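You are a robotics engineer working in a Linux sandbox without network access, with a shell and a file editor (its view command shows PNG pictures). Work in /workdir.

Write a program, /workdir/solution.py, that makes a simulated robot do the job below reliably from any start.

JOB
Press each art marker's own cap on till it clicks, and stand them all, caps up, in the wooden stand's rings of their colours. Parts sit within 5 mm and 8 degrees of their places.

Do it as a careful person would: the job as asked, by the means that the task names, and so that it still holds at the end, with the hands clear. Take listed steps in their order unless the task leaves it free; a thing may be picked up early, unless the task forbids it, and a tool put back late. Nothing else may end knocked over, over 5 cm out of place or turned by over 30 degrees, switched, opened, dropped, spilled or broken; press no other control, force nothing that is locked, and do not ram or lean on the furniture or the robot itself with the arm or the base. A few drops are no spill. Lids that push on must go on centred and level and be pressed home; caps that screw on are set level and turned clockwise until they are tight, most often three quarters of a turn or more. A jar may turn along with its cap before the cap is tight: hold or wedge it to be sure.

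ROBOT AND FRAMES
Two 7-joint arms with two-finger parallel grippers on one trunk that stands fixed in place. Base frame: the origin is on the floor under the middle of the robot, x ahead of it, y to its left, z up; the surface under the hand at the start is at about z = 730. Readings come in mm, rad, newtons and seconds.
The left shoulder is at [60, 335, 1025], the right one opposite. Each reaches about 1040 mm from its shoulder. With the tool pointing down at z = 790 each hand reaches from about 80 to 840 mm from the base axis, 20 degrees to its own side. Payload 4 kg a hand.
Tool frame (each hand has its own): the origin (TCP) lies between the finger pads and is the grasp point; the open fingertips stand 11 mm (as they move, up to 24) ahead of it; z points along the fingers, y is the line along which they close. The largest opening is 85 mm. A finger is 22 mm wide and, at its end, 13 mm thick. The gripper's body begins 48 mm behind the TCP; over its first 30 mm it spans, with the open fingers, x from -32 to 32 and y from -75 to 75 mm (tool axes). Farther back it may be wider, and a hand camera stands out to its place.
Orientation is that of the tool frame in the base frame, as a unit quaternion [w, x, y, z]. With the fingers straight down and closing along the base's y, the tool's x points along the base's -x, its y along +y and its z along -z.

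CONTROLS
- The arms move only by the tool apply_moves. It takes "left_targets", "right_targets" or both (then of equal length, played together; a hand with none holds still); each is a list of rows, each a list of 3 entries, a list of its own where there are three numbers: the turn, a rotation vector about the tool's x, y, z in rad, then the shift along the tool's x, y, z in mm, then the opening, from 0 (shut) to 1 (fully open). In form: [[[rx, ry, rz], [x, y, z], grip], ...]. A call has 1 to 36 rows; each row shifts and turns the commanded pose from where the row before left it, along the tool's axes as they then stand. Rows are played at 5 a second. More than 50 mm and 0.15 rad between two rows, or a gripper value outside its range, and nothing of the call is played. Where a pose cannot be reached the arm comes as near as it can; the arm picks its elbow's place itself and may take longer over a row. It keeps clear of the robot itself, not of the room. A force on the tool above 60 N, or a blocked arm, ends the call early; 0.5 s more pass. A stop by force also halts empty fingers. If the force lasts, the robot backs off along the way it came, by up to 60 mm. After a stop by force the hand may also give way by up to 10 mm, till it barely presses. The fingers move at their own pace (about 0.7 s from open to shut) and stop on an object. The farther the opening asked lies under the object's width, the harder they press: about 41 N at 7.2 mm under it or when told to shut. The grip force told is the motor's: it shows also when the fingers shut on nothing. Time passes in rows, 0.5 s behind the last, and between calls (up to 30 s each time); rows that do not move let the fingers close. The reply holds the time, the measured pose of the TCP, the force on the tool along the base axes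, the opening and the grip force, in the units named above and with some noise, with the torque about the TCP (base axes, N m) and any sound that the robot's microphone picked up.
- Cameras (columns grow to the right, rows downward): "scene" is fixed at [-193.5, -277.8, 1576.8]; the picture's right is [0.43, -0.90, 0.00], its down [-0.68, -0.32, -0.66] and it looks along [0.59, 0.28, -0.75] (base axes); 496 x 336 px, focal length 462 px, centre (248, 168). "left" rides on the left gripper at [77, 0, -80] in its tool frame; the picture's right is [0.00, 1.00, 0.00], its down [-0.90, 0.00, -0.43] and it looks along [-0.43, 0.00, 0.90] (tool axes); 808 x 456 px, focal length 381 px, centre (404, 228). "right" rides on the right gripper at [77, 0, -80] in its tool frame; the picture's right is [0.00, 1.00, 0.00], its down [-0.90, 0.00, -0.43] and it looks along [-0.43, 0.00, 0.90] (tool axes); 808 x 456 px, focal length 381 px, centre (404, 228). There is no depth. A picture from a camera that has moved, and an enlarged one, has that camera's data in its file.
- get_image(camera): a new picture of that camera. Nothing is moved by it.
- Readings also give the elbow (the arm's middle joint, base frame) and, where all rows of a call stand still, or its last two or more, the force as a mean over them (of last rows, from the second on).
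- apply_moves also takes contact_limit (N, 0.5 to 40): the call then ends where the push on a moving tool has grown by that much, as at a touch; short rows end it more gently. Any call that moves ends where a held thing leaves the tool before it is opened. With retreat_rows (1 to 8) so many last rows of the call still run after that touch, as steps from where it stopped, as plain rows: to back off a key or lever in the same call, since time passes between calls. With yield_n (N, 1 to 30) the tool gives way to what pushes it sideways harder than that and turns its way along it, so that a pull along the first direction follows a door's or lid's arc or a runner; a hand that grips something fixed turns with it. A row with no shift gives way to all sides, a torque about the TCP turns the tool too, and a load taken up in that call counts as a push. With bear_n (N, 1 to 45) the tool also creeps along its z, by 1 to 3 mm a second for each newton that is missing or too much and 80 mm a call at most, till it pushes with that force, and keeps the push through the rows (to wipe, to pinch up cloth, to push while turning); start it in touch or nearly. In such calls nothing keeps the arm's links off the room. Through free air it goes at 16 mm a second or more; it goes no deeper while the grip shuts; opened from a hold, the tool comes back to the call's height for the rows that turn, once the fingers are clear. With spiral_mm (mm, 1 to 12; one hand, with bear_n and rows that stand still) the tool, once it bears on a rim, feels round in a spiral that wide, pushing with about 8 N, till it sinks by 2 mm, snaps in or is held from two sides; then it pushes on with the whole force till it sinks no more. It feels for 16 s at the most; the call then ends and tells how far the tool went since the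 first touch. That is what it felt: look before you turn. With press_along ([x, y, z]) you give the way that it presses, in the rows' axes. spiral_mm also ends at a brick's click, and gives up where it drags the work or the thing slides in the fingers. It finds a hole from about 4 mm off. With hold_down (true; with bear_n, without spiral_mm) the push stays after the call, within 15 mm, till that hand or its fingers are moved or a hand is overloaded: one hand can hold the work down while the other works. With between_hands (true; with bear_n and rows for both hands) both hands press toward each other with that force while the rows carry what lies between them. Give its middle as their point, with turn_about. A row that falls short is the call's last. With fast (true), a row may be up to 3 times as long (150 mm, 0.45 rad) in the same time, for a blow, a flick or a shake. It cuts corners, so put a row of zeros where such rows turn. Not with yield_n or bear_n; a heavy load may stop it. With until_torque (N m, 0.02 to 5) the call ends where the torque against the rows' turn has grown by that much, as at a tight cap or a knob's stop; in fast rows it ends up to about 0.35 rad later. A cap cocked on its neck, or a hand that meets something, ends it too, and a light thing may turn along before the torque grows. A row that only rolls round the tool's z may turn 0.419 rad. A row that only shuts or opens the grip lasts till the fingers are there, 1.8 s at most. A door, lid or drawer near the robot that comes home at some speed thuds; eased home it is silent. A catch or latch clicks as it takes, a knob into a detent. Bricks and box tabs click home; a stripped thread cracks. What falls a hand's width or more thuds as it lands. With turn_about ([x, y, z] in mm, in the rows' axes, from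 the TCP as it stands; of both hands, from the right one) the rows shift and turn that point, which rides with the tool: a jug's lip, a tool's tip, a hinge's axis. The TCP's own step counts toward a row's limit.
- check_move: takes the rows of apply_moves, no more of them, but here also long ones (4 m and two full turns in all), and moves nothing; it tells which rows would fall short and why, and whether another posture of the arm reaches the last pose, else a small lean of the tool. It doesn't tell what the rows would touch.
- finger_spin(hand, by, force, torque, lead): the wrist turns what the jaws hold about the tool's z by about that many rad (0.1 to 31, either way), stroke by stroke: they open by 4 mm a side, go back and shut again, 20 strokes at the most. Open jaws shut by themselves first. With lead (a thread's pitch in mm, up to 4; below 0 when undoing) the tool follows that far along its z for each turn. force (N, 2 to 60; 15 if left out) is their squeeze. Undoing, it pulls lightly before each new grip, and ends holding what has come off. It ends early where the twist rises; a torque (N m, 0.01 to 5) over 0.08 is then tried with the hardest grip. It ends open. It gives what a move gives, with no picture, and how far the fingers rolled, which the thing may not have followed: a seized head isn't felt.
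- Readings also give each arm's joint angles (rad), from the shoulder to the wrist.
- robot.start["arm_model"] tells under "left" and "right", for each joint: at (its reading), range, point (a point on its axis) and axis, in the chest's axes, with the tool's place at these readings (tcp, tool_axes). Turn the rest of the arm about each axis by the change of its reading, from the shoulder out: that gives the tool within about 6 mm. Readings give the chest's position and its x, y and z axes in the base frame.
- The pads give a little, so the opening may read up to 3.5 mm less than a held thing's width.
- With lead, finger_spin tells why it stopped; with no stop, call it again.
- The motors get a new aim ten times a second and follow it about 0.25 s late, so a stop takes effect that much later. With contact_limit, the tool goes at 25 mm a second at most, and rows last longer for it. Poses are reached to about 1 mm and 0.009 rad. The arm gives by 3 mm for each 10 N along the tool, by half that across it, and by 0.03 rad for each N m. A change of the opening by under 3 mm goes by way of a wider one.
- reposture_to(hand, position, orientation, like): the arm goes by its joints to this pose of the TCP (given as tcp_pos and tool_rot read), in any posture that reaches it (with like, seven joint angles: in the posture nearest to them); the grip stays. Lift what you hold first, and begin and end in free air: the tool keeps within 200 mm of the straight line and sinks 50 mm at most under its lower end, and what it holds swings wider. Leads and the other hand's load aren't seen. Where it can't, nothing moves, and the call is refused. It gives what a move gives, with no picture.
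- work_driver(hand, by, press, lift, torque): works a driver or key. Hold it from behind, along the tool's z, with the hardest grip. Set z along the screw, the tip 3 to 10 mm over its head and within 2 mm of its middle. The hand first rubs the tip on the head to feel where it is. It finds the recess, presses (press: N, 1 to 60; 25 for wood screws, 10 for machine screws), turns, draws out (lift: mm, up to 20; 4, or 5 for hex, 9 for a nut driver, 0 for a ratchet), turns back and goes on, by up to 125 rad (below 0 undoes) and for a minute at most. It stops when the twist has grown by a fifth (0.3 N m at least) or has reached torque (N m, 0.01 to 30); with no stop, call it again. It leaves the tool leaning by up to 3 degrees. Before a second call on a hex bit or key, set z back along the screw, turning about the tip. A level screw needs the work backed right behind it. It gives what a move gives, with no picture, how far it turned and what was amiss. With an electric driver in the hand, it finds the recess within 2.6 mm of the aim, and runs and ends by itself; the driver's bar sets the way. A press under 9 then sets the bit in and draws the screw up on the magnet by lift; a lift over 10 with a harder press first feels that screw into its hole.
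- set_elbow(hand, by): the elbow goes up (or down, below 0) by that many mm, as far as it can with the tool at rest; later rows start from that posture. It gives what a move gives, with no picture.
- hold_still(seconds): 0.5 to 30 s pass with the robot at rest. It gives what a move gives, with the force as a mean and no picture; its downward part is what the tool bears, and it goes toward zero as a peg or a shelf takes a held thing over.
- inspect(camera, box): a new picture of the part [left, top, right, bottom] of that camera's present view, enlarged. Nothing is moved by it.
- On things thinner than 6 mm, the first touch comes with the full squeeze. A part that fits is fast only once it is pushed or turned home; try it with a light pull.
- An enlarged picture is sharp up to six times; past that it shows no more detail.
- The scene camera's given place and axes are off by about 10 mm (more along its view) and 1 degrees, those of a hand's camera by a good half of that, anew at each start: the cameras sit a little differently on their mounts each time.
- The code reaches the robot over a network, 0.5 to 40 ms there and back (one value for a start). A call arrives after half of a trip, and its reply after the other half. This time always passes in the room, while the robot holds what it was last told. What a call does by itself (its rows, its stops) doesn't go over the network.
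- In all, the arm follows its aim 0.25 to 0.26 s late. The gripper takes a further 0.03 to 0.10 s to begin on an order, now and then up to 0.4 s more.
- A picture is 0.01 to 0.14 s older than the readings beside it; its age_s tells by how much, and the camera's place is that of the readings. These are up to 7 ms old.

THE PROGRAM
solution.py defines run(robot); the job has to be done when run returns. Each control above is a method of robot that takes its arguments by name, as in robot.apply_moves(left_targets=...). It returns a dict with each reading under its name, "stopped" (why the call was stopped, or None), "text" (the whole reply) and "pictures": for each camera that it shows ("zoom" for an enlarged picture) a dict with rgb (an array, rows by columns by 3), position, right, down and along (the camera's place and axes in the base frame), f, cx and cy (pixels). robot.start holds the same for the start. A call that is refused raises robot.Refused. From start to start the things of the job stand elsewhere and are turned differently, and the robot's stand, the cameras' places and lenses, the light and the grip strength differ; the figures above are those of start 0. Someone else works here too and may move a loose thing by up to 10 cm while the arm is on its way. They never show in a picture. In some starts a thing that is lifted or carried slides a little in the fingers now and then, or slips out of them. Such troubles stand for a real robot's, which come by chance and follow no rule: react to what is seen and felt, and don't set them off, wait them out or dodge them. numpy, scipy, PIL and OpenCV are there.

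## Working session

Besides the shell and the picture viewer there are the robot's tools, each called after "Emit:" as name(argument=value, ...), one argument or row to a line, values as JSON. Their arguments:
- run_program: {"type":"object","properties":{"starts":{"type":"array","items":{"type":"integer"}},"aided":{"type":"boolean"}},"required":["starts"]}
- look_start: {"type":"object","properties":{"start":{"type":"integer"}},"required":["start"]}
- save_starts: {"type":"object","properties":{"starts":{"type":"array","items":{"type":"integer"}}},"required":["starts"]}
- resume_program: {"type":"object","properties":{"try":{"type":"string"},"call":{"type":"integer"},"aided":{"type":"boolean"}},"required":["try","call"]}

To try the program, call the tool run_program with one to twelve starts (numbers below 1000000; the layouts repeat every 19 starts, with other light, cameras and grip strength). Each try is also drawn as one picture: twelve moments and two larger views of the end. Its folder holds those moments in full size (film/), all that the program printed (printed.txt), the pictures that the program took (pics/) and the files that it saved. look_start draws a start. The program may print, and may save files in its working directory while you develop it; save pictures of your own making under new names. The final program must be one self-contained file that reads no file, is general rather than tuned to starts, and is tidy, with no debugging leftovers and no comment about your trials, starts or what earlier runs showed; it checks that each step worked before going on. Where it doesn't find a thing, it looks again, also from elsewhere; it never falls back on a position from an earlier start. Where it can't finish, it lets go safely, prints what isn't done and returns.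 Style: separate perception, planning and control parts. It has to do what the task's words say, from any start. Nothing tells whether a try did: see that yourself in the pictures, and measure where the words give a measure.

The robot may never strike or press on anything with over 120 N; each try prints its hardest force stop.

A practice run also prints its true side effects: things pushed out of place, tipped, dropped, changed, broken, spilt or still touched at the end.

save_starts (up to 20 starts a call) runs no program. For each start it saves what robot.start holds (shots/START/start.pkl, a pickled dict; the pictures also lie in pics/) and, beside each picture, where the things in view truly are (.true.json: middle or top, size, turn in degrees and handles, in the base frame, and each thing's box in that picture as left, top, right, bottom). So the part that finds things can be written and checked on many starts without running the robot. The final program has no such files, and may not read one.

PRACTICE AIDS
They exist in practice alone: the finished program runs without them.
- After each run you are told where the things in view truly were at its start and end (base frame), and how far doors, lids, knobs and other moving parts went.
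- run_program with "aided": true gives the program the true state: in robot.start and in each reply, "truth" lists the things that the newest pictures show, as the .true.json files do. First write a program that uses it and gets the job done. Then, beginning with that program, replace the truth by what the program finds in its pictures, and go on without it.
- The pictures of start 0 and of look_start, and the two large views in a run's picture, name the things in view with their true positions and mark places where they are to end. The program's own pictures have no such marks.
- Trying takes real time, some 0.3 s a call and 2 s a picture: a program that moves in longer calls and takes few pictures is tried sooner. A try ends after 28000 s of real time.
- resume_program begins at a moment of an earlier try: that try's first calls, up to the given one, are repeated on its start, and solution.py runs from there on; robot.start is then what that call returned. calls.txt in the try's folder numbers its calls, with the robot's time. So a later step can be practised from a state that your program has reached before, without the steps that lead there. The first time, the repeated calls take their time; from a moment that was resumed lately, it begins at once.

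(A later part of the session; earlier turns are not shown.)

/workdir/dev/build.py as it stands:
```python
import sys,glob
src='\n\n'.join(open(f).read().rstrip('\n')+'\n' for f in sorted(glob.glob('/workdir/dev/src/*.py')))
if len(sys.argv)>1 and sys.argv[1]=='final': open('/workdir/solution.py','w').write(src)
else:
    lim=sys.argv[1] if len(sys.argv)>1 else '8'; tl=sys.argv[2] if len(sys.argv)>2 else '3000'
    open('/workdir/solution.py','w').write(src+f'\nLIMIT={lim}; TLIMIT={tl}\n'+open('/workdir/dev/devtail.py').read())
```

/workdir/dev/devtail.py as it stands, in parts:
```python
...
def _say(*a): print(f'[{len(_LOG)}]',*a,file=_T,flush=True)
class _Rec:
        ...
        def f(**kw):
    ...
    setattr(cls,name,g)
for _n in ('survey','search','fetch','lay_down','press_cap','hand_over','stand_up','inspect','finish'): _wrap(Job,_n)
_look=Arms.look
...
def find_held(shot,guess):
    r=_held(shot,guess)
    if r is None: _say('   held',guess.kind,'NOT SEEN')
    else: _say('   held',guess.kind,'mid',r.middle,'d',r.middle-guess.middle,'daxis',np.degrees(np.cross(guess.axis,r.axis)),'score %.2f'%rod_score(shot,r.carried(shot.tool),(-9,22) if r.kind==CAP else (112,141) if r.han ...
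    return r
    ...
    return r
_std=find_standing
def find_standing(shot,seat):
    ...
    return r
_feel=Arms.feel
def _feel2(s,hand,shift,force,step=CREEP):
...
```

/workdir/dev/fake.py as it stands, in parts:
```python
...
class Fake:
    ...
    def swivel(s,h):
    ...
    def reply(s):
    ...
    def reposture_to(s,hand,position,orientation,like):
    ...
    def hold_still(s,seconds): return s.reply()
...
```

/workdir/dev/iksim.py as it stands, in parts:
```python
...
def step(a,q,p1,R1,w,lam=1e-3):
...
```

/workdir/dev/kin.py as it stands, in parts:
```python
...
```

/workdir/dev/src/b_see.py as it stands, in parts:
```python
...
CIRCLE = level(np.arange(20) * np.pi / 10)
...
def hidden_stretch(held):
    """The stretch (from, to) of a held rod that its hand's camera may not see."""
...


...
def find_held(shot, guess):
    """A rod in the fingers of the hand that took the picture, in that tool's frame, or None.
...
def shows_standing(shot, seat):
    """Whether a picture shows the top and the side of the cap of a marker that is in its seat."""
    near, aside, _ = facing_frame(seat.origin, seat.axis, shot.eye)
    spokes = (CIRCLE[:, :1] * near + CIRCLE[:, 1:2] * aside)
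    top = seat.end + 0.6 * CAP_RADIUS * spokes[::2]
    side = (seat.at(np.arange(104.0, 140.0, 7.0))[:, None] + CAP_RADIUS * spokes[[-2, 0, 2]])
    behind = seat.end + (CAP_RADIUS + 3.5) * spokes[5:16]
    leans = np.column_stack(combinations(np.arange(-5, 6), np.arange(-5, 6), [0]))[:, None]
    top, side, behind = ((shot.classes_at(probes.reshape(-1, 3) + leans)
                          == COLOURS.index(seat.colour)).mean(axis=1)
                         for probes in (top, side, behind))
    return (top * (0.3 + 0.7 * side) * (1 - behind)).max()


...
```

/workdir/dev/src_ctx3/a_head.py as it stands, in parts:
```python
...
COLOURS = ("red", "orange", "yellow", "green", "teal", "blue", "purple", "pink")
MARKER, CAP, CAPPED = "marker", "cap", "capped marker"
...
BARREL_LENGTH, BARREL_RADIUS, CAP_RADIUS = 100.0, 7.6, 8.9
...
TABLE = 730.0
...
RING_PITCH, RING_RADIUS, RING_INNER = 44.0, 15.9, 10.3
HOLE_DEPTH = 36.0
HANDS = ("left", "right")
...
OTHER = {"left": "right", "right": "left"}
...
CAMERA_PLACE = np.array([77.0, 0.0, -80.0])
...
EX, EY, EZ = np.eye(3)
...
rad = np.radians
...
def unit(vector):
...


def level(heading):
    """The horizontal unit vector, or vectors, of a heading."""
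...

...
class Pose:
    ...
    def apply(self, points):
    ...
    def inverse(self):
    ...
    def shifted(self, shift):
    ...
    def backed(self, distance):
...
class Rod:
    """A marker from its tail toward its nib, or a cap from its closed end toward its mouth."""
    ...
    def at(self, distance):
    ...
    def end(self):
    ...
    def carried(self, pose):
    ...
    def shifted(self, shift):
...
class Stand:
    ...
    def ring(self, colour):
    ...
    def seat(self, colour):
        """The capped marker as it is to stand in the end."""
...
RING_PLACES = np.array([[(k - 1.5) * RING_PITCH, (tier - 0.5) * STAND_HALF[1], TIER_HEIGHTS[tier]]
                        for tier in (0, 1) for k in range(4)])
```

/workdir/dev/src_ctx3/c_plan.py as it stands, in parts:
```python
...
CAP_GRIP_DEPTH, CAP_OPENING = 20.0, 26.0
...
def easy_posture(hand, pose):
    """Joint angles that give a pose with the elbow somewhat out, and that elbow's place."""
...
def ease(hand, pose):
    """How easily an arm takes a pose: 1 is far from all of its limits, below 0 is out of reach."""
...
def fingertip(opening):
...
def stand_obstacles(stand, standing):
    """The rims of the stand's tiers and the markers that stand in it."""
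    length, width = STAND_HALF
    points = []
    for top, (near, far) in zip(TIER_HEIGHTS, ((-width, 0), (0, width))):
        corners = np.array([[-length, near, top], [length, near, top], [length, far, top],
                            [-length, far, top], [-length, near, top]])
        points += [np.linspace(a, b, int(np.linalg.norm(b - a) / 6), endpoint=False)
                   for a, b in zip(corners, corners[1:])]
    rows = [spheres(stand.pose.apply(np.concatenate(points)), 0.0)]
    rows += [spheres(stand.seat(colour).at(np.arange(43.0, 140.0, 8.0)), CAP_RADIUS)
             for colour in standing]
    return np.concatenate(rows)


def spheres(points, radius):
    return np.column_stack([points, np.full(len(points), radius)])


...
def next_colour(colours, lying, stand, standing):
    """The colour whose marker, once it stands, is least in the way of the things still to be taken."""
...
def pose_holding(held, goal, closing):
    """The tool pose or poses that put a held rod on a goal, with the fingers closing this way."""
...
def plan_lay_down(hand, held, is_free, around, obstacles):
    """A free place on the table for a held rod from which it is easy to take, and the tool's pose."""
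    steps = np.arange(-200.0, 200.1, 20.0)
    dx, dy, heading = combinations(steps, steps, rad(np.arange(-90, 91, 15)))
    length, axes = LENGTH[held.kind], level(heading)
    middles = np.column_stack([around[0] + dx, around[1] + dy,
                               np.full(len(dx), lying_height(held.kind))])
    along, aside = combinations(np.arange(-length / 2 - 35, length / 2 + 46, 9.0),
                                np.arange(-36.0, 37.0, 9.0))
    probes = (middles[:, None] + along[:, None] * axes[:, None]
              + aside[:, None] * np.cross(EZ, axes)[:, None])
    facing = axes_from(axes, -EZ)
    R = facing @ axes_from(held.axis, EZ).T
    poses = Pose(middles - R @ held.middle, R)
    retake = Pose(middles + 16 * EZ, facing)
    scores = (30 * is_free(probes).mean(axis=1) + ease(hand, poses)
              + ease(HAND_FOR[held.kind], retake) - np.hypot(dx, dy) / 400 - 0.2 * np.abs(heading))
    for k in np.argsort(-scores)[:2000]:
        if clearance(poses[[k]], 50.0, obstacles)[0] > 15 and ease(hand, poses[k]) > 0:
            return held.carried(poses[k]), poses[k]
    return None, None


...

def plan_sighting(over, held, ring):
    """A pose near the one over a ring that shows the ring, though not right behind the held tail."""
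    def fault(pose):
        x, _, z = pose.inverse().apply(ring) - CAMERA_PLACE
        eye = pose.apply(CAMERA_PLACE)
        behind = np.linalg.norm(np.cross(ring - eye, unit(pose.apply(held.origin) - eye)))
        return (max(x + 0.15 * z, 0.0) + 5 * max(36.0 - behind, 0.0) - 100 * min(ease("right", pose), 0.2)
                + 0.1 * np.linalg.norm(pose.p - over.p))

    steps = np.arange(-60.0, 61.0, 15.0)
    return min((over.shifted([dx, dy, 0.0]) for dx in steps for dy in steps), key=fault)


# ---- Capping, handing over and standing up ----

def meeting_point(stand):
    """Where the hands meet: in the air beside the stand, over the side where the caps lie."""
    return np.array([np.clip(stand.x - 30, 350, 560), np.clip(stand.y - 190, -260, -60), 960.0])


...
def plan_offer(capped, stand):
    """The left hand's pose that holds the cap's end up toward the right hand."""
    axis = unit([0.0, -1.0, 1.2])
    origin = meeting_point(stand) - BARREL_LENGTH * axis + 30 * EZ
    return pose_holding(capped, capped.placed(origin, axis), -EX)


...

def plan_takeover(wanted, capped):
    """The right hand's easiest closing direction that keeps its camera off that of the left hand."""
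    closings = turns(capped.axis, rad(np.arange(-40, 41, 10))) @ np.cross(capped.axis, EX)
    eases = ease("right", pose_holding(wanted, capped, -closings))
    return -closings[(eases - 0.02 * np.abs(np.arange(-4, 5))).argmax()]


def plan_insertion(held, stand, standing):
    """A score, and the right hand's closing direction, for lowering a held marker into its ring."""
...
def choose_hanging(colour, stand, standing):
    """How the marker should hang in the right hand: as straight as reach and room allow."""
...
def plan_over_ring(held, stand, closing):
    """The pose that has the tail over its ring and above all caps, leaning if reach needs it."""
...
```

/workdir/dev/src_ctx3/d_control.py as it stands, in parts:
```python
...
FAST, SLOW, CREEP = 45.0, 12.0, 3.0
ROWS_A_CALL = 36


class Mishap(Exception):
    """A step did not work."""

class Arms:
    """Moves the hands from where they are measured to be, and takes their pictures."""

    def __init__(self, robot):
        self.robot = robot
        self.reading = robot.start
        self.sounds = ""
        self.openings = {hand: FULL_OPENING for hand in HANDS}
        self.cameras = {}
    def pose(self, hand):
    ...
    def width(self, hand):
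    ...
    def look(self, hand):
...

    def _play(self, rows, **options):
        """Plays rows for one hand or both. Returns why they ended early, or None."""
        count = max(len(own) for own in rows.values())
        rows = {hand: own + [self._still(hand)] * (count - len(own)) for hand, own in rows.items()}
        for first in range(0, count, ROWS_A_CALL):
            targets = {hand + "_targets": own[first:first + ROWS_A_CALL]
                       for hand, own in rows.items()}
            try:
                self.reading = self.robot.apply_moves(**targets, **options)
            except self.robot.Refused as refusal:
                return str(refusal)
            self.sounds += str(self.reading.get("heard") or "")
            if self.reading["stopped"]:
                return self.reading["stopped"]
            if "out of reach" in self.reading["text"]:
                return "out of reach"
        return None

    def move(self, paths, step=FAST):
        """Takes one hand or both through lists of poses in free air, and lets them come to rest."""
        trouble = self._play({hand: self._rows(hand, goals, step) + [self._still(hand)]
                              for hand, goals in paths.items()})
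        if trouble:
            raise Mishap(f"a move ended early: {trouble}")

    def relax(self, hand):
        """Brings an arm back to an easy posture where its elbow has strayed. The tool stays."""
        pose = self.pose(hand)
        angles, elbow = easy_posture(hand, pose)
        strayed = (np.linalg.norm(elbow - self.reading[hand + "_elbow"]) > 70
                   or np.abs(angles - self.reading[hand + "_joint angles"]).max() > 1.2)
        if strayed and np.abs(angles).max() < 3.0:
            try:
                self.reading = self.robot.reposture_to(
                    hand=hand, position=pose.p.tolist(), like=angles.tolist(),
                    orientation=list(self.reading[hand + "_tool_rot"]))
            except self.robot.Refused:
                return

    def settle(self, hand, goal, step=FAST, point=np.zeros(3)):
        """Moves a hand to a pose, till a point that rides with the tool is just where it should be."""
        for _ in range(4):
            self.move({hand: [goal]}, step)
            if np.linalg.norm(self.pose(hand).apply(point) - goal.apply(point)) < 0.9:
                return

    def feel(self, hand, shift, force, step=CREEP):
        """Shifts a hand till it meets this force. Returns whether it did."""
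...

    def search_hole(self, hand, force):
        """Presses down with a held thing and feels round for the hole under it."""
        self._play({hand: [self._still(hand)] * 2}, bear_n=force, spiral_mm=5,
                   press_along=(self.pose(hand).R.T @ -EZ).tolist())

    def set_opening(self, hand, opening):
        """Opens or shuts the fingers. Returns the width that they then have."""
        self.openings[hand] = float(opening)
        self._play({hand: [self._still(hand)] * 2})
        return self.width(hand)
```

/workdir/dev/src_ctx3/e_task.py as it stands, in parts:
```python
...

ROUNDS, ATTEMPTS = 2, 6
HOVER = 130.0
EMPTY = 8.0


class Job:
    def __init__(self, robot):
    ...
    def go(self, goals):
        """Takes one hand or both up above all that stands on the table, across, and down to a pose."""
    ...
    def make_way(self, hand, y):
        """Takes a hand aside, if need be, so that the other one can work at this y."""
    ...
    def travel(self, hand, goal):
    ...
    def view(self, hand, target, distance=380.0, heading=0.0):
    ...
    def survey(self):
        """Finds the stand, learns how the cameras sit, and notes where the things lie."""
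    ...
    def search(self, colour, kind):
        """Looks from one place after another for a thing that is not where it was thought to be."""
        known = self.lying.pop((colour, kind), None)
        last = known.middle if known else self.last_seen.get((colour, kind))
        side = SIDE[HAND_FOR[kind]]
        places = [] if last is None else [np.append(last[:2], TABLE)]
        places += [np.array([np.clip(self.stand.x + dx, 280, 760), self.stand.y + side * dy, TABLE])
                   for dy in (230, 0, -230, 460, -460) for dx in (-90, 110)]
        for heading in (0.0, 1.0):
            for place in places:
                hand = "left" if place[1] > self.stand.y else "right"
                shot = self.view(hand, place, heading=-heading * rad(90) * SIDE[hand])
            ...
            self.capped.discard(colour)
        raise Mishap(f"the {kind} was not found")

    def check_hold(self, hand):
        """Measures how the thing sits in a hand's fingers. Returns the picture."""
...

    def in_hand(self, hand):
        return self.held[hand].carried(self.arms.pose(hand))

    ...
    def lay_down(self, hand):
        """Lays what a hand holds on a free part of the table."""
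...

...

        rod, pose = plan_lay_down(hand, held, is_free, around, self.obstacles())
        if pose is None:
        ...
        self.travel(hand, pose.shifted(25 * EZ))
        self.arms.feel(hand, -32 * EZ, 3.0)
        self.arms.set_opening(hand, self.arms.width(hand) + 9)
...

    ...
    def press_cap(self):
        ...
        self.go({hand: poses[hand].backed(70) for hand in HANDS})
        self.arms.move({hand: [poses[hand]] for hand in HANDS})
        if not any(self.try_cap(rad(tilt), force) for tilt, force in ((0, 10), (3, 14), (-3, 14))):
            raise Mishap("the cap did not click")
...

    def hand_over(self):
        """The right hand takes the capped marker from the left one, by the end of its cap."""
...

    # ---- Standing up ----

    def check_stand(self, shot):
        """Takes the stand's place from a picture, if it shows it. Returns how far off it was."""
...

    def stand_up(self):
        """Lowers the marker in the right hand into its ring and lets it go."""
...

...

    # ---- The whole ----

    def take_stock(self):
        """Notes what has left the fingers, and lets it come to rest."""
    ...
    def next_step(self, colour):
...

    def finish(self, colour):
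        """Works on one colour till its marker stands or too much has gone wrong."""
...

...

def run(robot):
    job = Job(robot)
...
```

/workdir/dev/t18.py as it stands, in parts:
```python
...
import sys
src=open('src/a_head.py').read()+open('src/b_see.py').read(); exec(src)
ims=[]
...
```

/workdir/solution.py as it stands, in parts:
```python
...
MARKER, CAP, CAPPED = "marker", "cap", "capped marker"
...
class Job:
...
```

```bash
cd /workdir/dev; python - <<'E'
def edit(p):
    global s,path
    path=p; s=open(p).read()
def save(): open(path,'w').write(s)
def rep(a,b):
    global s
    assert s.count(a)==1,(s.count(a),a)
    s=s.replace(a,b)
def between(a,b,new):
    global s
    i=s.index(a); j=s.index(b,i) if b else len(s); s=s[:i]+new+s[j:]

edit('src/b_see.py')
rep("    return (top * (0.3 + 0.7 * side) * (1 - behind)).max()\n","    return (top * (0.3 + 0.7 * side) * (1 - behind)).max() > 0.6\n")
rep("    spokes = (CIRCLE[:, :1] * near + CIRCLE[:, 1:2] * aside)\n","    spokes = CIRCLE[:, :1] * near + CIRCLE[:, 1:2] * aside\n")
rep("    side = (seat.at(np.arange(104.0, 140.0, 7.0))[:, None] + CAP_RADIUS * spokes[[-2, 0, 2]])\n","    side = seat.at(np.arange(104.0, 140.0, 7.0))[:, None] + CAP_RADIUS * spokes[[-2, 0, 2]]\n")
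save()

edit('src/c_plan.py')
between('def plan_sighting(','# ---- Capping, handing','''def plan_sighting(over, held, stand, standing):
    """A pose near the one over a ring that shows the ring, and nothing coloured behind the tail."""
    coloured = np.concatenate([spheres(stand.pose.apply(RING_PLACES), RING_RADIUS),
                               standing_obstacles(stand, standing)])

    def fault(pose):
        x, _, z = pose.inverse().apply(stand.ring(held.colour)) - CAMERA_PLACE
        eye = pose.apply(CAMERA_PLACE)
        sight = unit(pose.apply(held.origin) - eye)
        gap = (np.linalg.norm(np.cross(coloured[:, :3] - eye, sight), axis=1) - coloured[:, 3]).min()
        return (max(x + 0.05 * z, 0.0) + 3 * max(18.0 - gap, 0.0)
                - 200 * min(ease("right", pose), 0.2) + 0.1 * np.linalg.norm(pose.p - over.p))

    steps = np.arange(-90.0, 91.0, 15.0)
    return min((over.shifted([dx, dy, 0.0]) for dx in steps for dy in steps), key=fault)


''')
between('    rows = [spheres(stand.pose.apply(np.concatenate(points))','def spheres(','''    return np.concatenate([spheres(stand.pose.apply(np.concatenate(points)), 0.0),
                           standing_obstacles(stand, standing)])


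def standing_obstacles(stand, standing):
    points = [stand.seat(colour).at(np.arange(43.0, 140.0, 8.0)) for colour in standing]
    return spheres(np.reshape(points, (-1, 3)), CAP_RADIUS)


''')
rep("350, 560), np.clip(stand.y - 190","350, 540), np.clip(stand.y - 190")
rep("axis = unit([0.0, -1.0, 1.2])","axis = unit([-0.2, -1.0, 1.2])")
rep('''def plan_takeover(''','''def hangs_well(held):
    """Whether a hanging marker is held far enough down its cap, and straight enough, to stand it."""
    return held.end[2] < fingertip(0) - 9 and -0.2 < -held.axis[0] < 0.6


def crosswise(colour):
    """A capped marker held by the middle of its barrel, with its cap toward the camera."""
    return Rod(colour, CAPPED, np.array([-66.0, 0.0, 17.0]), EX)


def plan_takeover(''')
save()

edit('src/d_control.py')
between('    def search_hole(','    def set_opening(','')
rep('''    def settle(''','''    def lift_elbow(self, hand):
        """Lifts an elbow that has sunk toward the table. The tool stays."""
        sag = easy_posture(hand, self.pose(hand))[1][2] - self.reading[hand + "_elbow"][2]
        if sag > 150:
            self._ask(self.robot.set_elbow, hand=hand, by=float(sag) - 50)

    def settle(''')
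between('            try:\n                self.reading = self.robot.reposture_to(','    def lift_elbow','''            self._ask(self.robot.reposture_to, hand=hand, position=pose.p.tolist(),
                      orientation=list(self.reading[hand + "_tool_rot"]), like=angles.tolist())

''')
between('            try:\n                self.reading = self.robot.apply_moves','    def move(','''            trouble = self._ask(self.robot.apply_moves, **targets, **options)
            if trouble:
                return trouble
        return None

''')
rep('''    def _play(''','''    def _ask(self, control, **arguments):
        """Calls a control that moves. Returns why it fell short, or None."""
        try:
            self.reading = control(**arguments)
        except self.robot.Refused as refusal:
            return str(refusal)
        self.sounds += str(self.reading.get("heard") or "")
        return self.reading["stopped"] or ("out of reach" if "out of reach" in self.reading["text"]
                                           else None)

    def _play(''')
rep('''class Arms:''','''class Lost(Mishap):
    """A thing was not found anywhere."""


class Arms:''')
save()

edit('src/e_task.py')
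rep("ROUNDS, ATTEMPTS = 2, 6\n","ROUNDS, ATTEMPTS = 3, 4\n")
rep("EMPTY = 8.0\n","""EMPTY = 8.0
# Where to try a marker's tail, from the middle of its ring, till it goes in.
TAIL_OFFSETS = np.concatenate([np.zeros((1, 3)), 3.2 * level(rad([0, 180, 60, 240, 120, 300]))])
""")
rep('raise Mishap(f"the {kind} was not found")','raise Lost(f"the {kind} was not found")')
between('    def check_hold(','    def in_hand(','''    def check_grip(self, hand):
        if self.arms.width(hand) < EMPTY:
            raise Mishap(f"the {self.held[hand].kind} has left the {hand} hand")

    def check_hold(self, hand):
        """Measures how the thing sits in a hand's fingers, if that shows. Returns the picture."""
        self.check_grip(hand)
        shot = self.arms.look(hand)
        held = self.held[hand] = find_held(shot, self.held[hand]) or self.held[hand]
        self.last_seen[held.colour, held.kind] = shot.tool.p
        return shot

''')
rep('''        self.arms.move({hand: [poses[hand]] for hand in HANDS})
        if not any''','''        self.arms.lift_elbow("right")
        self.arms.move({hand: [poses[hand]] for hand in HANDS})
        if not any''')
between('    def hand_over(','    # ---- Standing up','''    # ---- From hand to hand ----

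    def pass_on(self, giver, approach, width):
        """The other hand comes in by this shift and grips the marker, and the giver lets go."""
        taker = OTHER[giver]
        outside, opening = self.arms.pose(taker), self.arms.openings[taker]
        if self.arms.feel(taker, approach, 4.0, 5.0) \\
                or abs(self.arms.set_opening(taker, 0) - width) > 3.5:
            self.arms.set_opening(taker, opening)
            self.arms.move({taker: [outside, outside.shifted(-approach)]})
            raise Mishap(f"the {taker} hand did not get hold of the marker")
        self.held[taker] = self.in_hand(giver).carried(self.arms.pose(taker).inverse())
        self.held[giver] = None
        self.arms.set_opening(giver, 40)
        self.arms.move({giver: [self.arms.pose(giver).backed(90)]}, 25.0)

    def hand_over(self):
        """The right hand takes the capped marker from the left one, by the end of its cap."""
        wanted = choose_hanging(self.held["left"].colour, self.stand, self.standing)
        offer = plan_offer(self.held["left"], self.stand)
        capped = self.held["left"].carried(offer)
        closing = plan_takeover(wanted, capped)
        self.arms.openings["right"] = 36.0
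        self.make_way("right", offer.p[1] + 150)
        self.arms.move({"left": [offer],
                        "right": [pose_holding(wanted, capped.shifted(110 * capped.axis), closing)]})
        self.check_hold("left")
        capped = self.in_hand("left")
        outside = pose_holding(wanted, capped.shifted(32 * capped.axis), closing)
        self.arms.settle("right", outside, point=wanted.end)
        self.pass_on("left", -32 * capped.axis, 2 * CAP_RADIUS)

    def hand_back(self):
        """The left hand takes the hanging marker back by its barrel."""
        held = self.held["right"]
        taking = plan_offer(crosswise(held.colour), self.stand)
        capped = crosswise(held.colour).carried(taking)
        giving = pose_holding(held, capped, plan_takeover(held, capped))
        self.travel("right", giving.shifted(50 * EZ))
        self.arms.openings["left"] = 70.0
        self.arms.move({"right": [giving]})
        self.go({"left": taking.backed(60)})
        self.check_grip("right")
        self.pass_on("right", 60 * taking.R[:, 2], 2 * BARREL_RADIUS)

''')
between('    def stand_up(','    # ---- The whole','''    def tail_above_ring(self, height, closing):
        held = self.held["right"]
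        goal = self.stand.seat(held.colour).shifted((HOLE_DEPTH + height) * EZ)
        return pose_holding(held, goal, closing)

    def bring_over_ring(self):
        """Hangs the marker over its ring, with both in view. Returns the closing direction."""
        held = self.held["right"]
        _, closing = plan_insertion(held, self.stand, self.standing)
        over = plan_over_ring(held, self.stand, closing)
        self.make_way("left", over.p[1])
        self.travel("right", plan_sighting(over, held, self.stand, self.standing))
        self.check_stand(self.check_hold("right"))
        held = self.held["right"]
        if not hangs_well(held):
            self.hand_back()
            raise Mishap("the marker had slid in the fingers")
        _, closing = plan_insertion(held, self.stand, self.standing)
        self.arms.move({"right": [plan_over_ring(held, self.stand, closing),
                                  self.tail_above_ring(25, closing)]}, 30.0)
        self.check_grip("right")
        shot = self.arms.look("right")
        seen = find_held(shot, held) or held
        if self.check_stand(shot) > 8 or np.linalg.norm(seen.origin - held.origin) > 10:
            self.held["right"] = seen
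            raise Mishap("the marker or the stand was not where it had been seen")
        return closing

    def lower_into_ring(self, closing):
        """Lowers the marker by feel to the bottom of its hole, lifting it off the rim if need be."""
        held = self.held["right"]
        for offset in TAIL_OFFSETS:
            start = self.tail_above_ring(6, closing).shifted(offset)
            self.arms.settle("right", start, SLOW, held.origin)
            self.arms.feel("right", -(HOLE_DEPTH + 20) * EZ, 4.0)
            self.check_grip("right")
            depth = self.stand.ring(held.colour)[2] - self.in_hand("right").origin[2]
            if -12 < depth - HOLE_DEPTH < 7:
                return
            self.arms.move({"right": [start]}, SLOW)
        raise Mishap("the marker did not go into its ring")

    def stand_up(self):
        """Stands the marker in the right hand in its ring, lets it go, and sees that it stands."""
        colour = self.held["right"].colour
        self.lower_into_ring(self.bring_over_ring())
        self.arms.set_opening("right", CAP_OPENING)
        self.held["right"] = None
        self.standing.append(colour)
        self.arms.move({"right": [self.arms.pose("right").shifted(70 * EZ)]}, 20.0)
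        if not shows_standing(self.arms.look("right"), self.stand.seat(colour)):
            self.inspect([colour])

    def inspect(self, colours):
        """Looks from several sides whether these markers stand, and keeps the result."""
        doubtful = list(colours)
        for hand, heading in (("right", 90), ("left", -90), ("right", 30), ("left", -30)):
            if not doubtful:
                break
            shot = self.view(hand, self.stand.pose.p + 90 * EZ, 300.0, rad(heading))
            self.check_stand(shot)
            doubtful = [colour for colour in doubtful
                        if not shows_standing(shot, self.stand.seat(colour))]
        self.standing = [colour for colour in COLOURS
                         if colour in [*self.standing, *colours] and colour not in doubtful]

''')
between('    def finish(','def run(robot)','''    def empty_hands(self):
        """Lays down what the hands hold or, failing that, sets it down by feel where it is."""
        for _ in range(ATTEMPTS):
            try:
                if self.held["right"] and self.held["right"].hangs:
                    self.hand_back()
                for hand in HANDS:
                    if self.held[hand]:
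                        self.lay_down(hand)
                return
            except Mishap as mishap:
                print(mishap)
                self.take_stock()
        for hand in HANDS:
            if self.held[hand]:
                self.make_way(OTHER[hand], self.arms.pose(hand).p[1])
                self.set_down(hand, self.arms.pose(hand).p[2] - TABLE)

    def finish(self, colour):
        """Works on one colour till its marker stands or too much has gone wrong."""
        mishaps = 0
        for _ in range(5 * ATTEMPTS):
            if colour in self.standing or mishaps >= ATTEMPTS:
                break
            try:
                self.next_step(colour)
            except Mishap as mishap:
                print(f"{colour}: {mishap}")
                mishaps += ATTEMPTS if isinstance(mishap, Lost) else 1
            self.take_stock()
        self.empty_hands()

    def run(self):
        self.survey()
        for _ in range(ROUNDS):
            todo = [colour for colour in COLOURS if colour not in self.standing]
            if not todo:
                break
            while todo:
                colour = next_colour(todo, list(self.lying.values()), self.stand, self.standing)
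                todo.remove(colour)
                self.finish(colour)
            self.inspect(COLOURS)
        for hand in HANDS:
            self.make_way(hand, self.stand.y)


''')
between('        self.arms.feel(hand, -32 * EZ, 3.0)','    # ---- Capping','''        self.set_down(hand, 32)

    def set_down(self, hand, most):
        """Lowers what a hand holds till it touches, lets it go, and leaves it."""
        self.arms.feel(hand, -most * EZ, 3.0)
        rod = self.in_hand(hand)
        self.arms.set_opening(hand, self.arms.width(hand) + 9)
        self.held[hand], self.lying[rod.colour, rod.kind] = None, rod
        self.arms.move({hand: [self.arms.pose(hand).backed(HOVER)]}, 30.0)

''')
rep("        rod, pose = plan_lay_down(","        pose = plan_lay_down(")
save()
edit('src/c_plan.py')
rep("            return held.carried(poses[k]), poses[k]\n    return None, None","            return poses[k]\n    return None")
rep('''"""A free place on the table for a held rod from which it is easy to take, and the tool's pose."""''','''"""The pose that lays a held rod on a free place from which it is easy to take, or None."""''')
save()
edit('devtail.py')
between('_std=find_standing','_feel=Arms.feel','''_std=shows_standing
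def shows_standing(shot,seat):
    r=_std(shot,seat)
    if not r: _say('   standing',seat.colour,'NOT SEEN')
    return r
''')
rep("'hand_over','stand_up'","'hand_over','hand_back','stand_up'")
rep("(-9,22) if r.kind==CAP else (112,141) if r.hangs else (-9,88)","hidden_stretch(r)")
save()
E
cat fake.py | head -120
```

```text
"""Kinematics-only stand-in for the robot, to check paths, reach and clearances."""
import sys,pickle,traceback,types
import lib
from lib import *
from kin import Arm
from iksim import step
from t2 import rods
def stack():
    f=sys._getframe(); o=[]
    while f:
        if hasattr(Job,f.f_code.co_name): o.append(f.f_code.co_name)
        f=f.f_back
    return o[::-1]
class Fake:
    class Refused(Exception): pass
    def __init__(s,n):
        s.start=pickle.load(open(f'/workdir/shots/{n}/start.pkl','rb')); s.arm={h:Arm(s.start,h) for h in HANDS}
        s.q={h:np.array(s.start[h+'_joint angles']) for h in HANDS}; s.w={h:85. for h in HANDS}; s.t=0; s.worst={}; s.job=None; s.sw=[]; s.rep=0; s.feeling=False
    def pose(s,h): return Pose(*s.arm[h].fk(s.q[h])[:2])
    def swivel(s,h):
        p,R,P,A=s.arm[h].fk(s.q[h]); u=unit(p-309.5*R[:,2]-SHOULDERS[h]); e=P[3]-SHOULDERS[h]
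        return np.degrees(np.arctan2(e@unit(np.cross(EZ,u))*SIDE[h],e@unit(EZ-u*u[2])))
    def reply(s):
        r=dict(stopped=None,text='',t=s.t)
        for h in HANDS:
            p=s.pose(h); q=Rotation.from_matrix(p.R).as_quat()
            r.update({h+'_tcp_pos':p.p,h+'_tool_rot':list(q[[3,0,1,2]]),h+'_joint angles':s.q[h],h+'_width':s.w[h],h+'_elbow':s.arm[h].fk(s.q[h])[2][3]})
        return r
    def note(s,k,v):
        if v<s.worst.get(k,(1e9,))[0]: s.worst[k]=(v,[f for f in stack() if f not in('run','finish','next_step','note')][:4])
    def check(s):
        j=s.job; B={}
        for h in HANDS:
            a=s.arm[h]; q=s.q[h]; m=np.minimum(q-a.rng[:,0],a.rng[:,1]-q)
            for k in (0,2,3,4,5,6): s.note(f'{h[0]}q{k+1}',m[k])
            s.note(h[0]+'bend',abs(q[5])); s.note(h[0]+'far',735-np.linalg.norm(s.pose(h).backed(309.5).p-SHOULDERS[h]))
            p=s.pose(h); P=a.fk(q)[2]
            B[h]=np.concatenate([spheres(np.linspace(a_,b_,8),48.) for a_,b_ in ((P[1],P[3]),(P[3],P[5]),(P[5],p.backed(130).p))]+[spheres(p.apply(np.array([[0,0,-85.]])),42),spheres(p.apply(np.array([[0,50,-72.],[0,-50,-72]])),20),spheres(p.apply(np.array([[82,0,-92.]])),30),spheres(p.apply(np.array([[55,0,-170.]])),40)])
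            if j.stand:
                obs=stand_obstacles(j.stand,j.standing); fr=stack()
                if not(h=='right' and ('stand_up' in fr or j.standing and j.stand.seat(j.standing[-1]).distance_to(p.p)<40)) and 'pick_up' not in fr[-2:]: s.note(h[0]+'hand',clearance(Pose(p.p[None],p.R[None]),max(s.w[h],20),obs)[0])
                if j.held[h] and not s.feeling: s.note(h[0]+'rod',(j.held[h].carried(p).distance_to(obs[:,:3])-obs[:,3]-9).min())
                s.note(h[0]+'arm',(np.linalg.norm(B[h][:,None,:3]-obs[:,:3],axis=2)-B[h][:,3:]-obs[:,3]).min())
        s.note('self',(np.linalg.norm(B['left'][:,None,:3]-B['right'][:,:3],axis=2)-B['left'][:,3:]-B['right'][:,3]).min())
    def apply_moves(s,left_targets=None,right_targets=None,**kw):
        T={h:t for h,t in zip(HANDS,(left_targets,right_targets)) if t}; C={h:s.pose(h) for h in T}
        for i in range(len(next(iter(T.values())))):
            for h,t in T.items():
                rv,sh,g=t[i]; assert np.linalg.norm(sh)<=50 and np.linalg.norm(rv)<=0.15
                C[h]=Pose(C[h].p+C[h].R@sh,C[h].R@turn(rv)); s.q[h]=step(s.arm[h],s.q[h],C[h].p,C[h].R,np.ones(7))
                if g>0: s.w[h]=g*85
            s.t+=0.2; s.check()
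        s.t+=0.5
        return s.reply()
    def reposture_to(s,hand,position,orientation,like):
        R=Rotation.from_quat(list(orientation[1:])+[orientation[0]]).as_matrix()
        q=step(s.arm[hand],np.array(like),np.array(position),R,np.ones(7)); q0=s.q[hand]; s.rep+=1
        s.note('-repq',-np.abs(q-q0).max()); s.note('-like',-np.abs(q-like).max())
        for k in np.linspace(0,1,8): s.q[hand]=q0+k*(q-q0); s.check(); s.note('-repdev',-np.linalg.norm(s.pose(hand).p-position))
        s.t+=2
        return s.reply()
    def hold_still(s,seconds): return s.reply()
def simulate(n,change=None):
    st,L=rods(n); L={(r.colour,r.kind):r for r in L}
    for c in COLOURS:
        if (c,CAP) not in L: L[c,CAP]=L['red',CAP].shifted(np.array([0,55.,0])); L[c,CAP].colour=c
    if change: change(st,L)
    f=Fake(n); j=Job(f); f.job=j; j.arms.cameras={h:None for h in HANDS}
    lib.find_stand=lambda shot:st; lib.calibrate=lambda *a:True; lib.find_held=lambda shot,g:g
    def fl(shot,c,k):
        if (c,k) in j.lying: return j.lying[c,k]
        return L.get((c,k)) if c not in j.standing else None
    lib.find_lying=fl; lib.shows_mouth=lambda *a:True; lib.rod_score=lambda *a,**k:1.0; lib.find_standing=lambda shot,seat:seat
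    lib.find_clutter=lambda shot,rod:np.zeros((0,3))
    j.arms.look=lambda h:types.SimpleNamespace(classes_at=lambda p:np.full(p.shape[:-1],WOOD),tool=f.pose(h))
    def feel(h,shift,force,step=CREEP):
        who=[x.name for x in traceback.extract_stack() if hasattr(Job,x.name)][-1]; d=np.linalg.norm(shift)
        go={'pick_up':d-3,'press_cap':39,'hand_over':d,'lay_down':25}.get(who,HOLE_DEPTH+6)
        f.feeling=True; j.arms.move({h:[f.pose(h).shifted(unit(shift)*go)]},15); f.feeling=False; j.arms.sounds='snap'
        if who in('pick_up','stand_up','press_cap'): f.sw.append((who[:2]+h[0],f.swivel(h)))
        return who!='hand_over'
    j.arms.feel=feel
    so=j.arms.set_opening
    def set_opening(h,o):
        if o==0: f.w[h]=f.w[h]-8 if f.w[h]>45 else 16.5
        return so(h,o)
    j.arms.set_opening=set_opening
    j.run()
    return f,j
if __name__=='__main__':
    for n in map(int,sys.argv[1:]):
        f,j=simulate(n); lim=dict(far=10,q1=.3,q3=.3,q4=.05,q5=.3,q6=.1,q7=.15,bend=.2,hand=20,rod=8,arm=3,elf=15,repq=-1.5,like=-.1,repdev=-40)
        print(n,len(j.standing),'t%.0f'%f.t,'rep',f.rep,' '.join('%s %.0f..%.0f'%(k,min(v for a,v in f.sw if a==k),max(v for a,v in f.sw if a==k)) for k in ('pil','pir','prr','str')))
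        for k,(v,w) in f.worst.items():
            if v<lim[k[1:]]: print('     ',k,'%.2f'%v,*w)
```

```bash
cd /workdir/dev; python - <<'E'
def edit(p):
    global s,path
    path=p; s=open(p).read()
def save(): open(path,'w').write(s)
def rep(a,b):
    global s
    assert s.count(a)==1,(s.count(a),a)
    s=s.replace(a,b)
edit('fake.py')
rep("lib.find_standing=lambda shot,seat:seat","lib.shows_standing=lambda shot,seat:seat.colour in j.standing; lib.find_offered=lambda shot,g,c:g")
rep("go={'pick_up':d-3,'press_cap':39,'hand_over':d,'lay_down':25}","go={'pick_up':d-3,'try_cap':39,'pass_on':d,'set_down':25}")
rep("if who in('pick_up','stand_up','press_cap'): f.sw.append((who[:2]+h[0],f.swivel(h)))","if who in('pick_up','lower_into_ring','try_cap'): f.sw.append((who[:2]+h[0],f.swivel(h)))")
rep("return who!='hand_over'","return who!='pass_on'")
rep("f.w[h]-8 if f.w[h]>45 else 16.5","f.w[h]-8 if 45<f.w[h]<60 else 16.5")
rep("('pil','pir','prr','str')","('pil','pir','trr','lor')")
rep("    def hold_still(","    def set_elbow(s,hand,by):\n        p=s.pose(hand); s.q[hand]=step(s.arm[hand],easy_posture(hand,p)[0],p.p,p.R,np.ones(7)); return s.reply()\n    def hold_still(")
rep("    j.run()\n","""    if os.environ.get('BACK'):
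        seen=set()
        def hw(held):
            new=held.colour not in seen and COLOURS.index(held.colour)%3==n%3; seen.add(held.colour); return not new
        lib.hangs_well=hw
    j.run()
""")
rep("import sys,","import os,sys,")
save()
edit('src/d_control.py')
rep('''        if trouble:
            raise Mishap(f"a move ended early: {trouble}")

    def relax''','''        off = max(np.linalg.norm(self.pose(hand).p - goals[-1].p) for hand, goals in paths.items())
        if trouble and (trouble != SHORT or off > 10):
            raise Mishap(f"a move ended early: {trouble}")

    def relax''')
rep('''        return self.reading["stopped"] or ("out of reach" if "out of reach" in self.reading["text"]
                                           else None)''','''        return self.reading["stopped"] or (SHORT if SHORT in self.reading["text"] else None)''')
rep('ROWS_A_CALL = 36\n','ROWS_A_CALL = 36\nSHORT = "out of reach"\n')
rep('''            if np.linalg.norm(self.pose(hand).apply(point) - goal.apply(point)) < 0.9:
                return
''','''            off = np.linalg.norm(self.pose(hand).apply(point) - goal.apply(point))
            if off < 0.9:
                return
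        if off > 3:
            raise Mishap(f"the {hand} hand stayed {off:.0f} mm off its aim")
''')
save()
E
(BACK=1 python fake.py 0 1 6 13 2>&1 | grep -v "had slid" > f1.out &  BACK=1 python fake.py 18 3 10 17 2>&1 | grep -v "had slid" > f2.out; wait); cat f1.out f2.out
```

```text
0 8 t741 rep 24 pil 26..42 pir 21..37 trr 32..59 lor 44..56
      self 7.14 hand_over pass_on
      rarm 2.64 fetch pick_up
1 8 t745 rep 6 pil 25..40 pir 19..37 trr 54..73 lor 51..64
6 8 t752 rep 7 pil 24..47 pir 13..51 trr 32..75 lor 30..68
      rfar 3.74 fetch pick_up approach travel
13 8 t755 rep 15 pil 24..43 pir 19..36 trr 33..68 lor 46..67
18 8 t738 rep 14 pil 25..42 pir 18..35 trr 30..65 lor 38..60
      lq1 -1.21 stand_up bring_over_ring make_way go
      lq3 -1.57 hand_over pass_on
      lbend 0.01 hand_over
      -repq -3.08 stand_up bring_over_ring make_way go
      -repdev -140.34 stand_up bring_over_ring make_way go
3 8 t751 rep 23 pil 24..35 pir 21..35 trr 33..69 lor -33..68
      self 7.14 hand_over pass_on
      -repdev -82.04 fetch pick_up approach travel
10 8 t715 rep 17 pil 25..42 pir 22..35 trr 32..67 lor 34..51
      self 7.15 hand_over pass_on
17 8 t712 rep 23 pil 24..38 pir 22..34 trr 32..66 lor -33..70
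      self 7.14 hand_over pass_on
      -repq -1.60 fetch pick_up approach travel
      -repdev -111.36 fetch pick_up approach travel
```

```bash
cd /workdir/dev; sed -i 's/np.clip(stand.y - 190, -260, -60)/np.clip(stand.y - 190, -260, -160)/' src/c_plan.py; (BACK=1 python fake.py 18 13 12 2>&1 | grep -v "had slid" > f1.out &  python fake.py 18 11 7 2>&1 | grep -v "had slid" > f2.out; wait); cat f1.out f2.out
```

```text
18 8 t746 rep 17 pil 25..40 pir 18..35 trr 28..68 lor 47..60
13 8 t757 rep 15 pil 25..42 pir 19..36 trr 33..68 lor 50..67
12 8 t721 rep 14 pil 26..44 pir 17..35 trr 33..67 lor 37..53
      rq6 0.09 stand_up bring_over_ring travel go
18 8 t631 rep 17 pil 25..40 pir 19..35 trr 30..68 lor 49..60
11 8 t614 rep 21 pil 27..39 pir 25..34 trr 33..66 lor 36..53
      -repdev -43.37 fetch pick_up approach travel
7 8 t625 rep 18 pil 24..40 pir 18..35 trr 32..63 lor 20..57
      self 7.15 hand_over pass_on
```

```bash
cd /workdir/dev; cat > force.py <<'E'

# ---- forced recovery paths (development only) ----
_DONE=set()
def _once(k):
    if k in _DONE: return False
    _DONE.add(k); _say('FORCED',k); return True
_hw=hangs_well
def hangs_well(held):
    return _hw(held) and not(len(_JOB[0].standing)==0 and _once('back'))
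_ns=Job.next_step
def _ns2(s,colour):
    n=len(s.standing); l,r=(s.held[h] and s.held[h].kind for h in HANDS)
    if n==1 and r==CAPPED and _once('lay capped'): return s.empty_hands()
    if n==2 and r==CAP and _once('lay both'): return s.empty_hands()
    _ns(s,colour)
Job.next_step=_ns2
_gc=grasp_choices
def grasp_choices(rod):
    c=_gc(rod); j=_JOB[0]; n=len(j.standing); first=('laid',n) not in _DONE
    if n==3 and rod.kind==CAP and first: return c[2:3]+c
    if n==4 and rod.kind==MARKER and first: return c[1:2]+c
    if n==5 and rod.kind==CAP and first: return c[1:2]+c
    return c
_ld=Job.lay_down
def _ld2(s,h):
    _DONE.add(('laid',len(s.standing))); _ld(s,h)
Job.lay_down=_ld2
E
python build.py 8 2200; cat force.py >> ../solution.py; python -c "import ast;ast.parse(open('/workdir/solution.py').read())"; python -m pyflakes ../solution.py 2>&1 | head
```

```text
python3.13: No module named pyflakes
```

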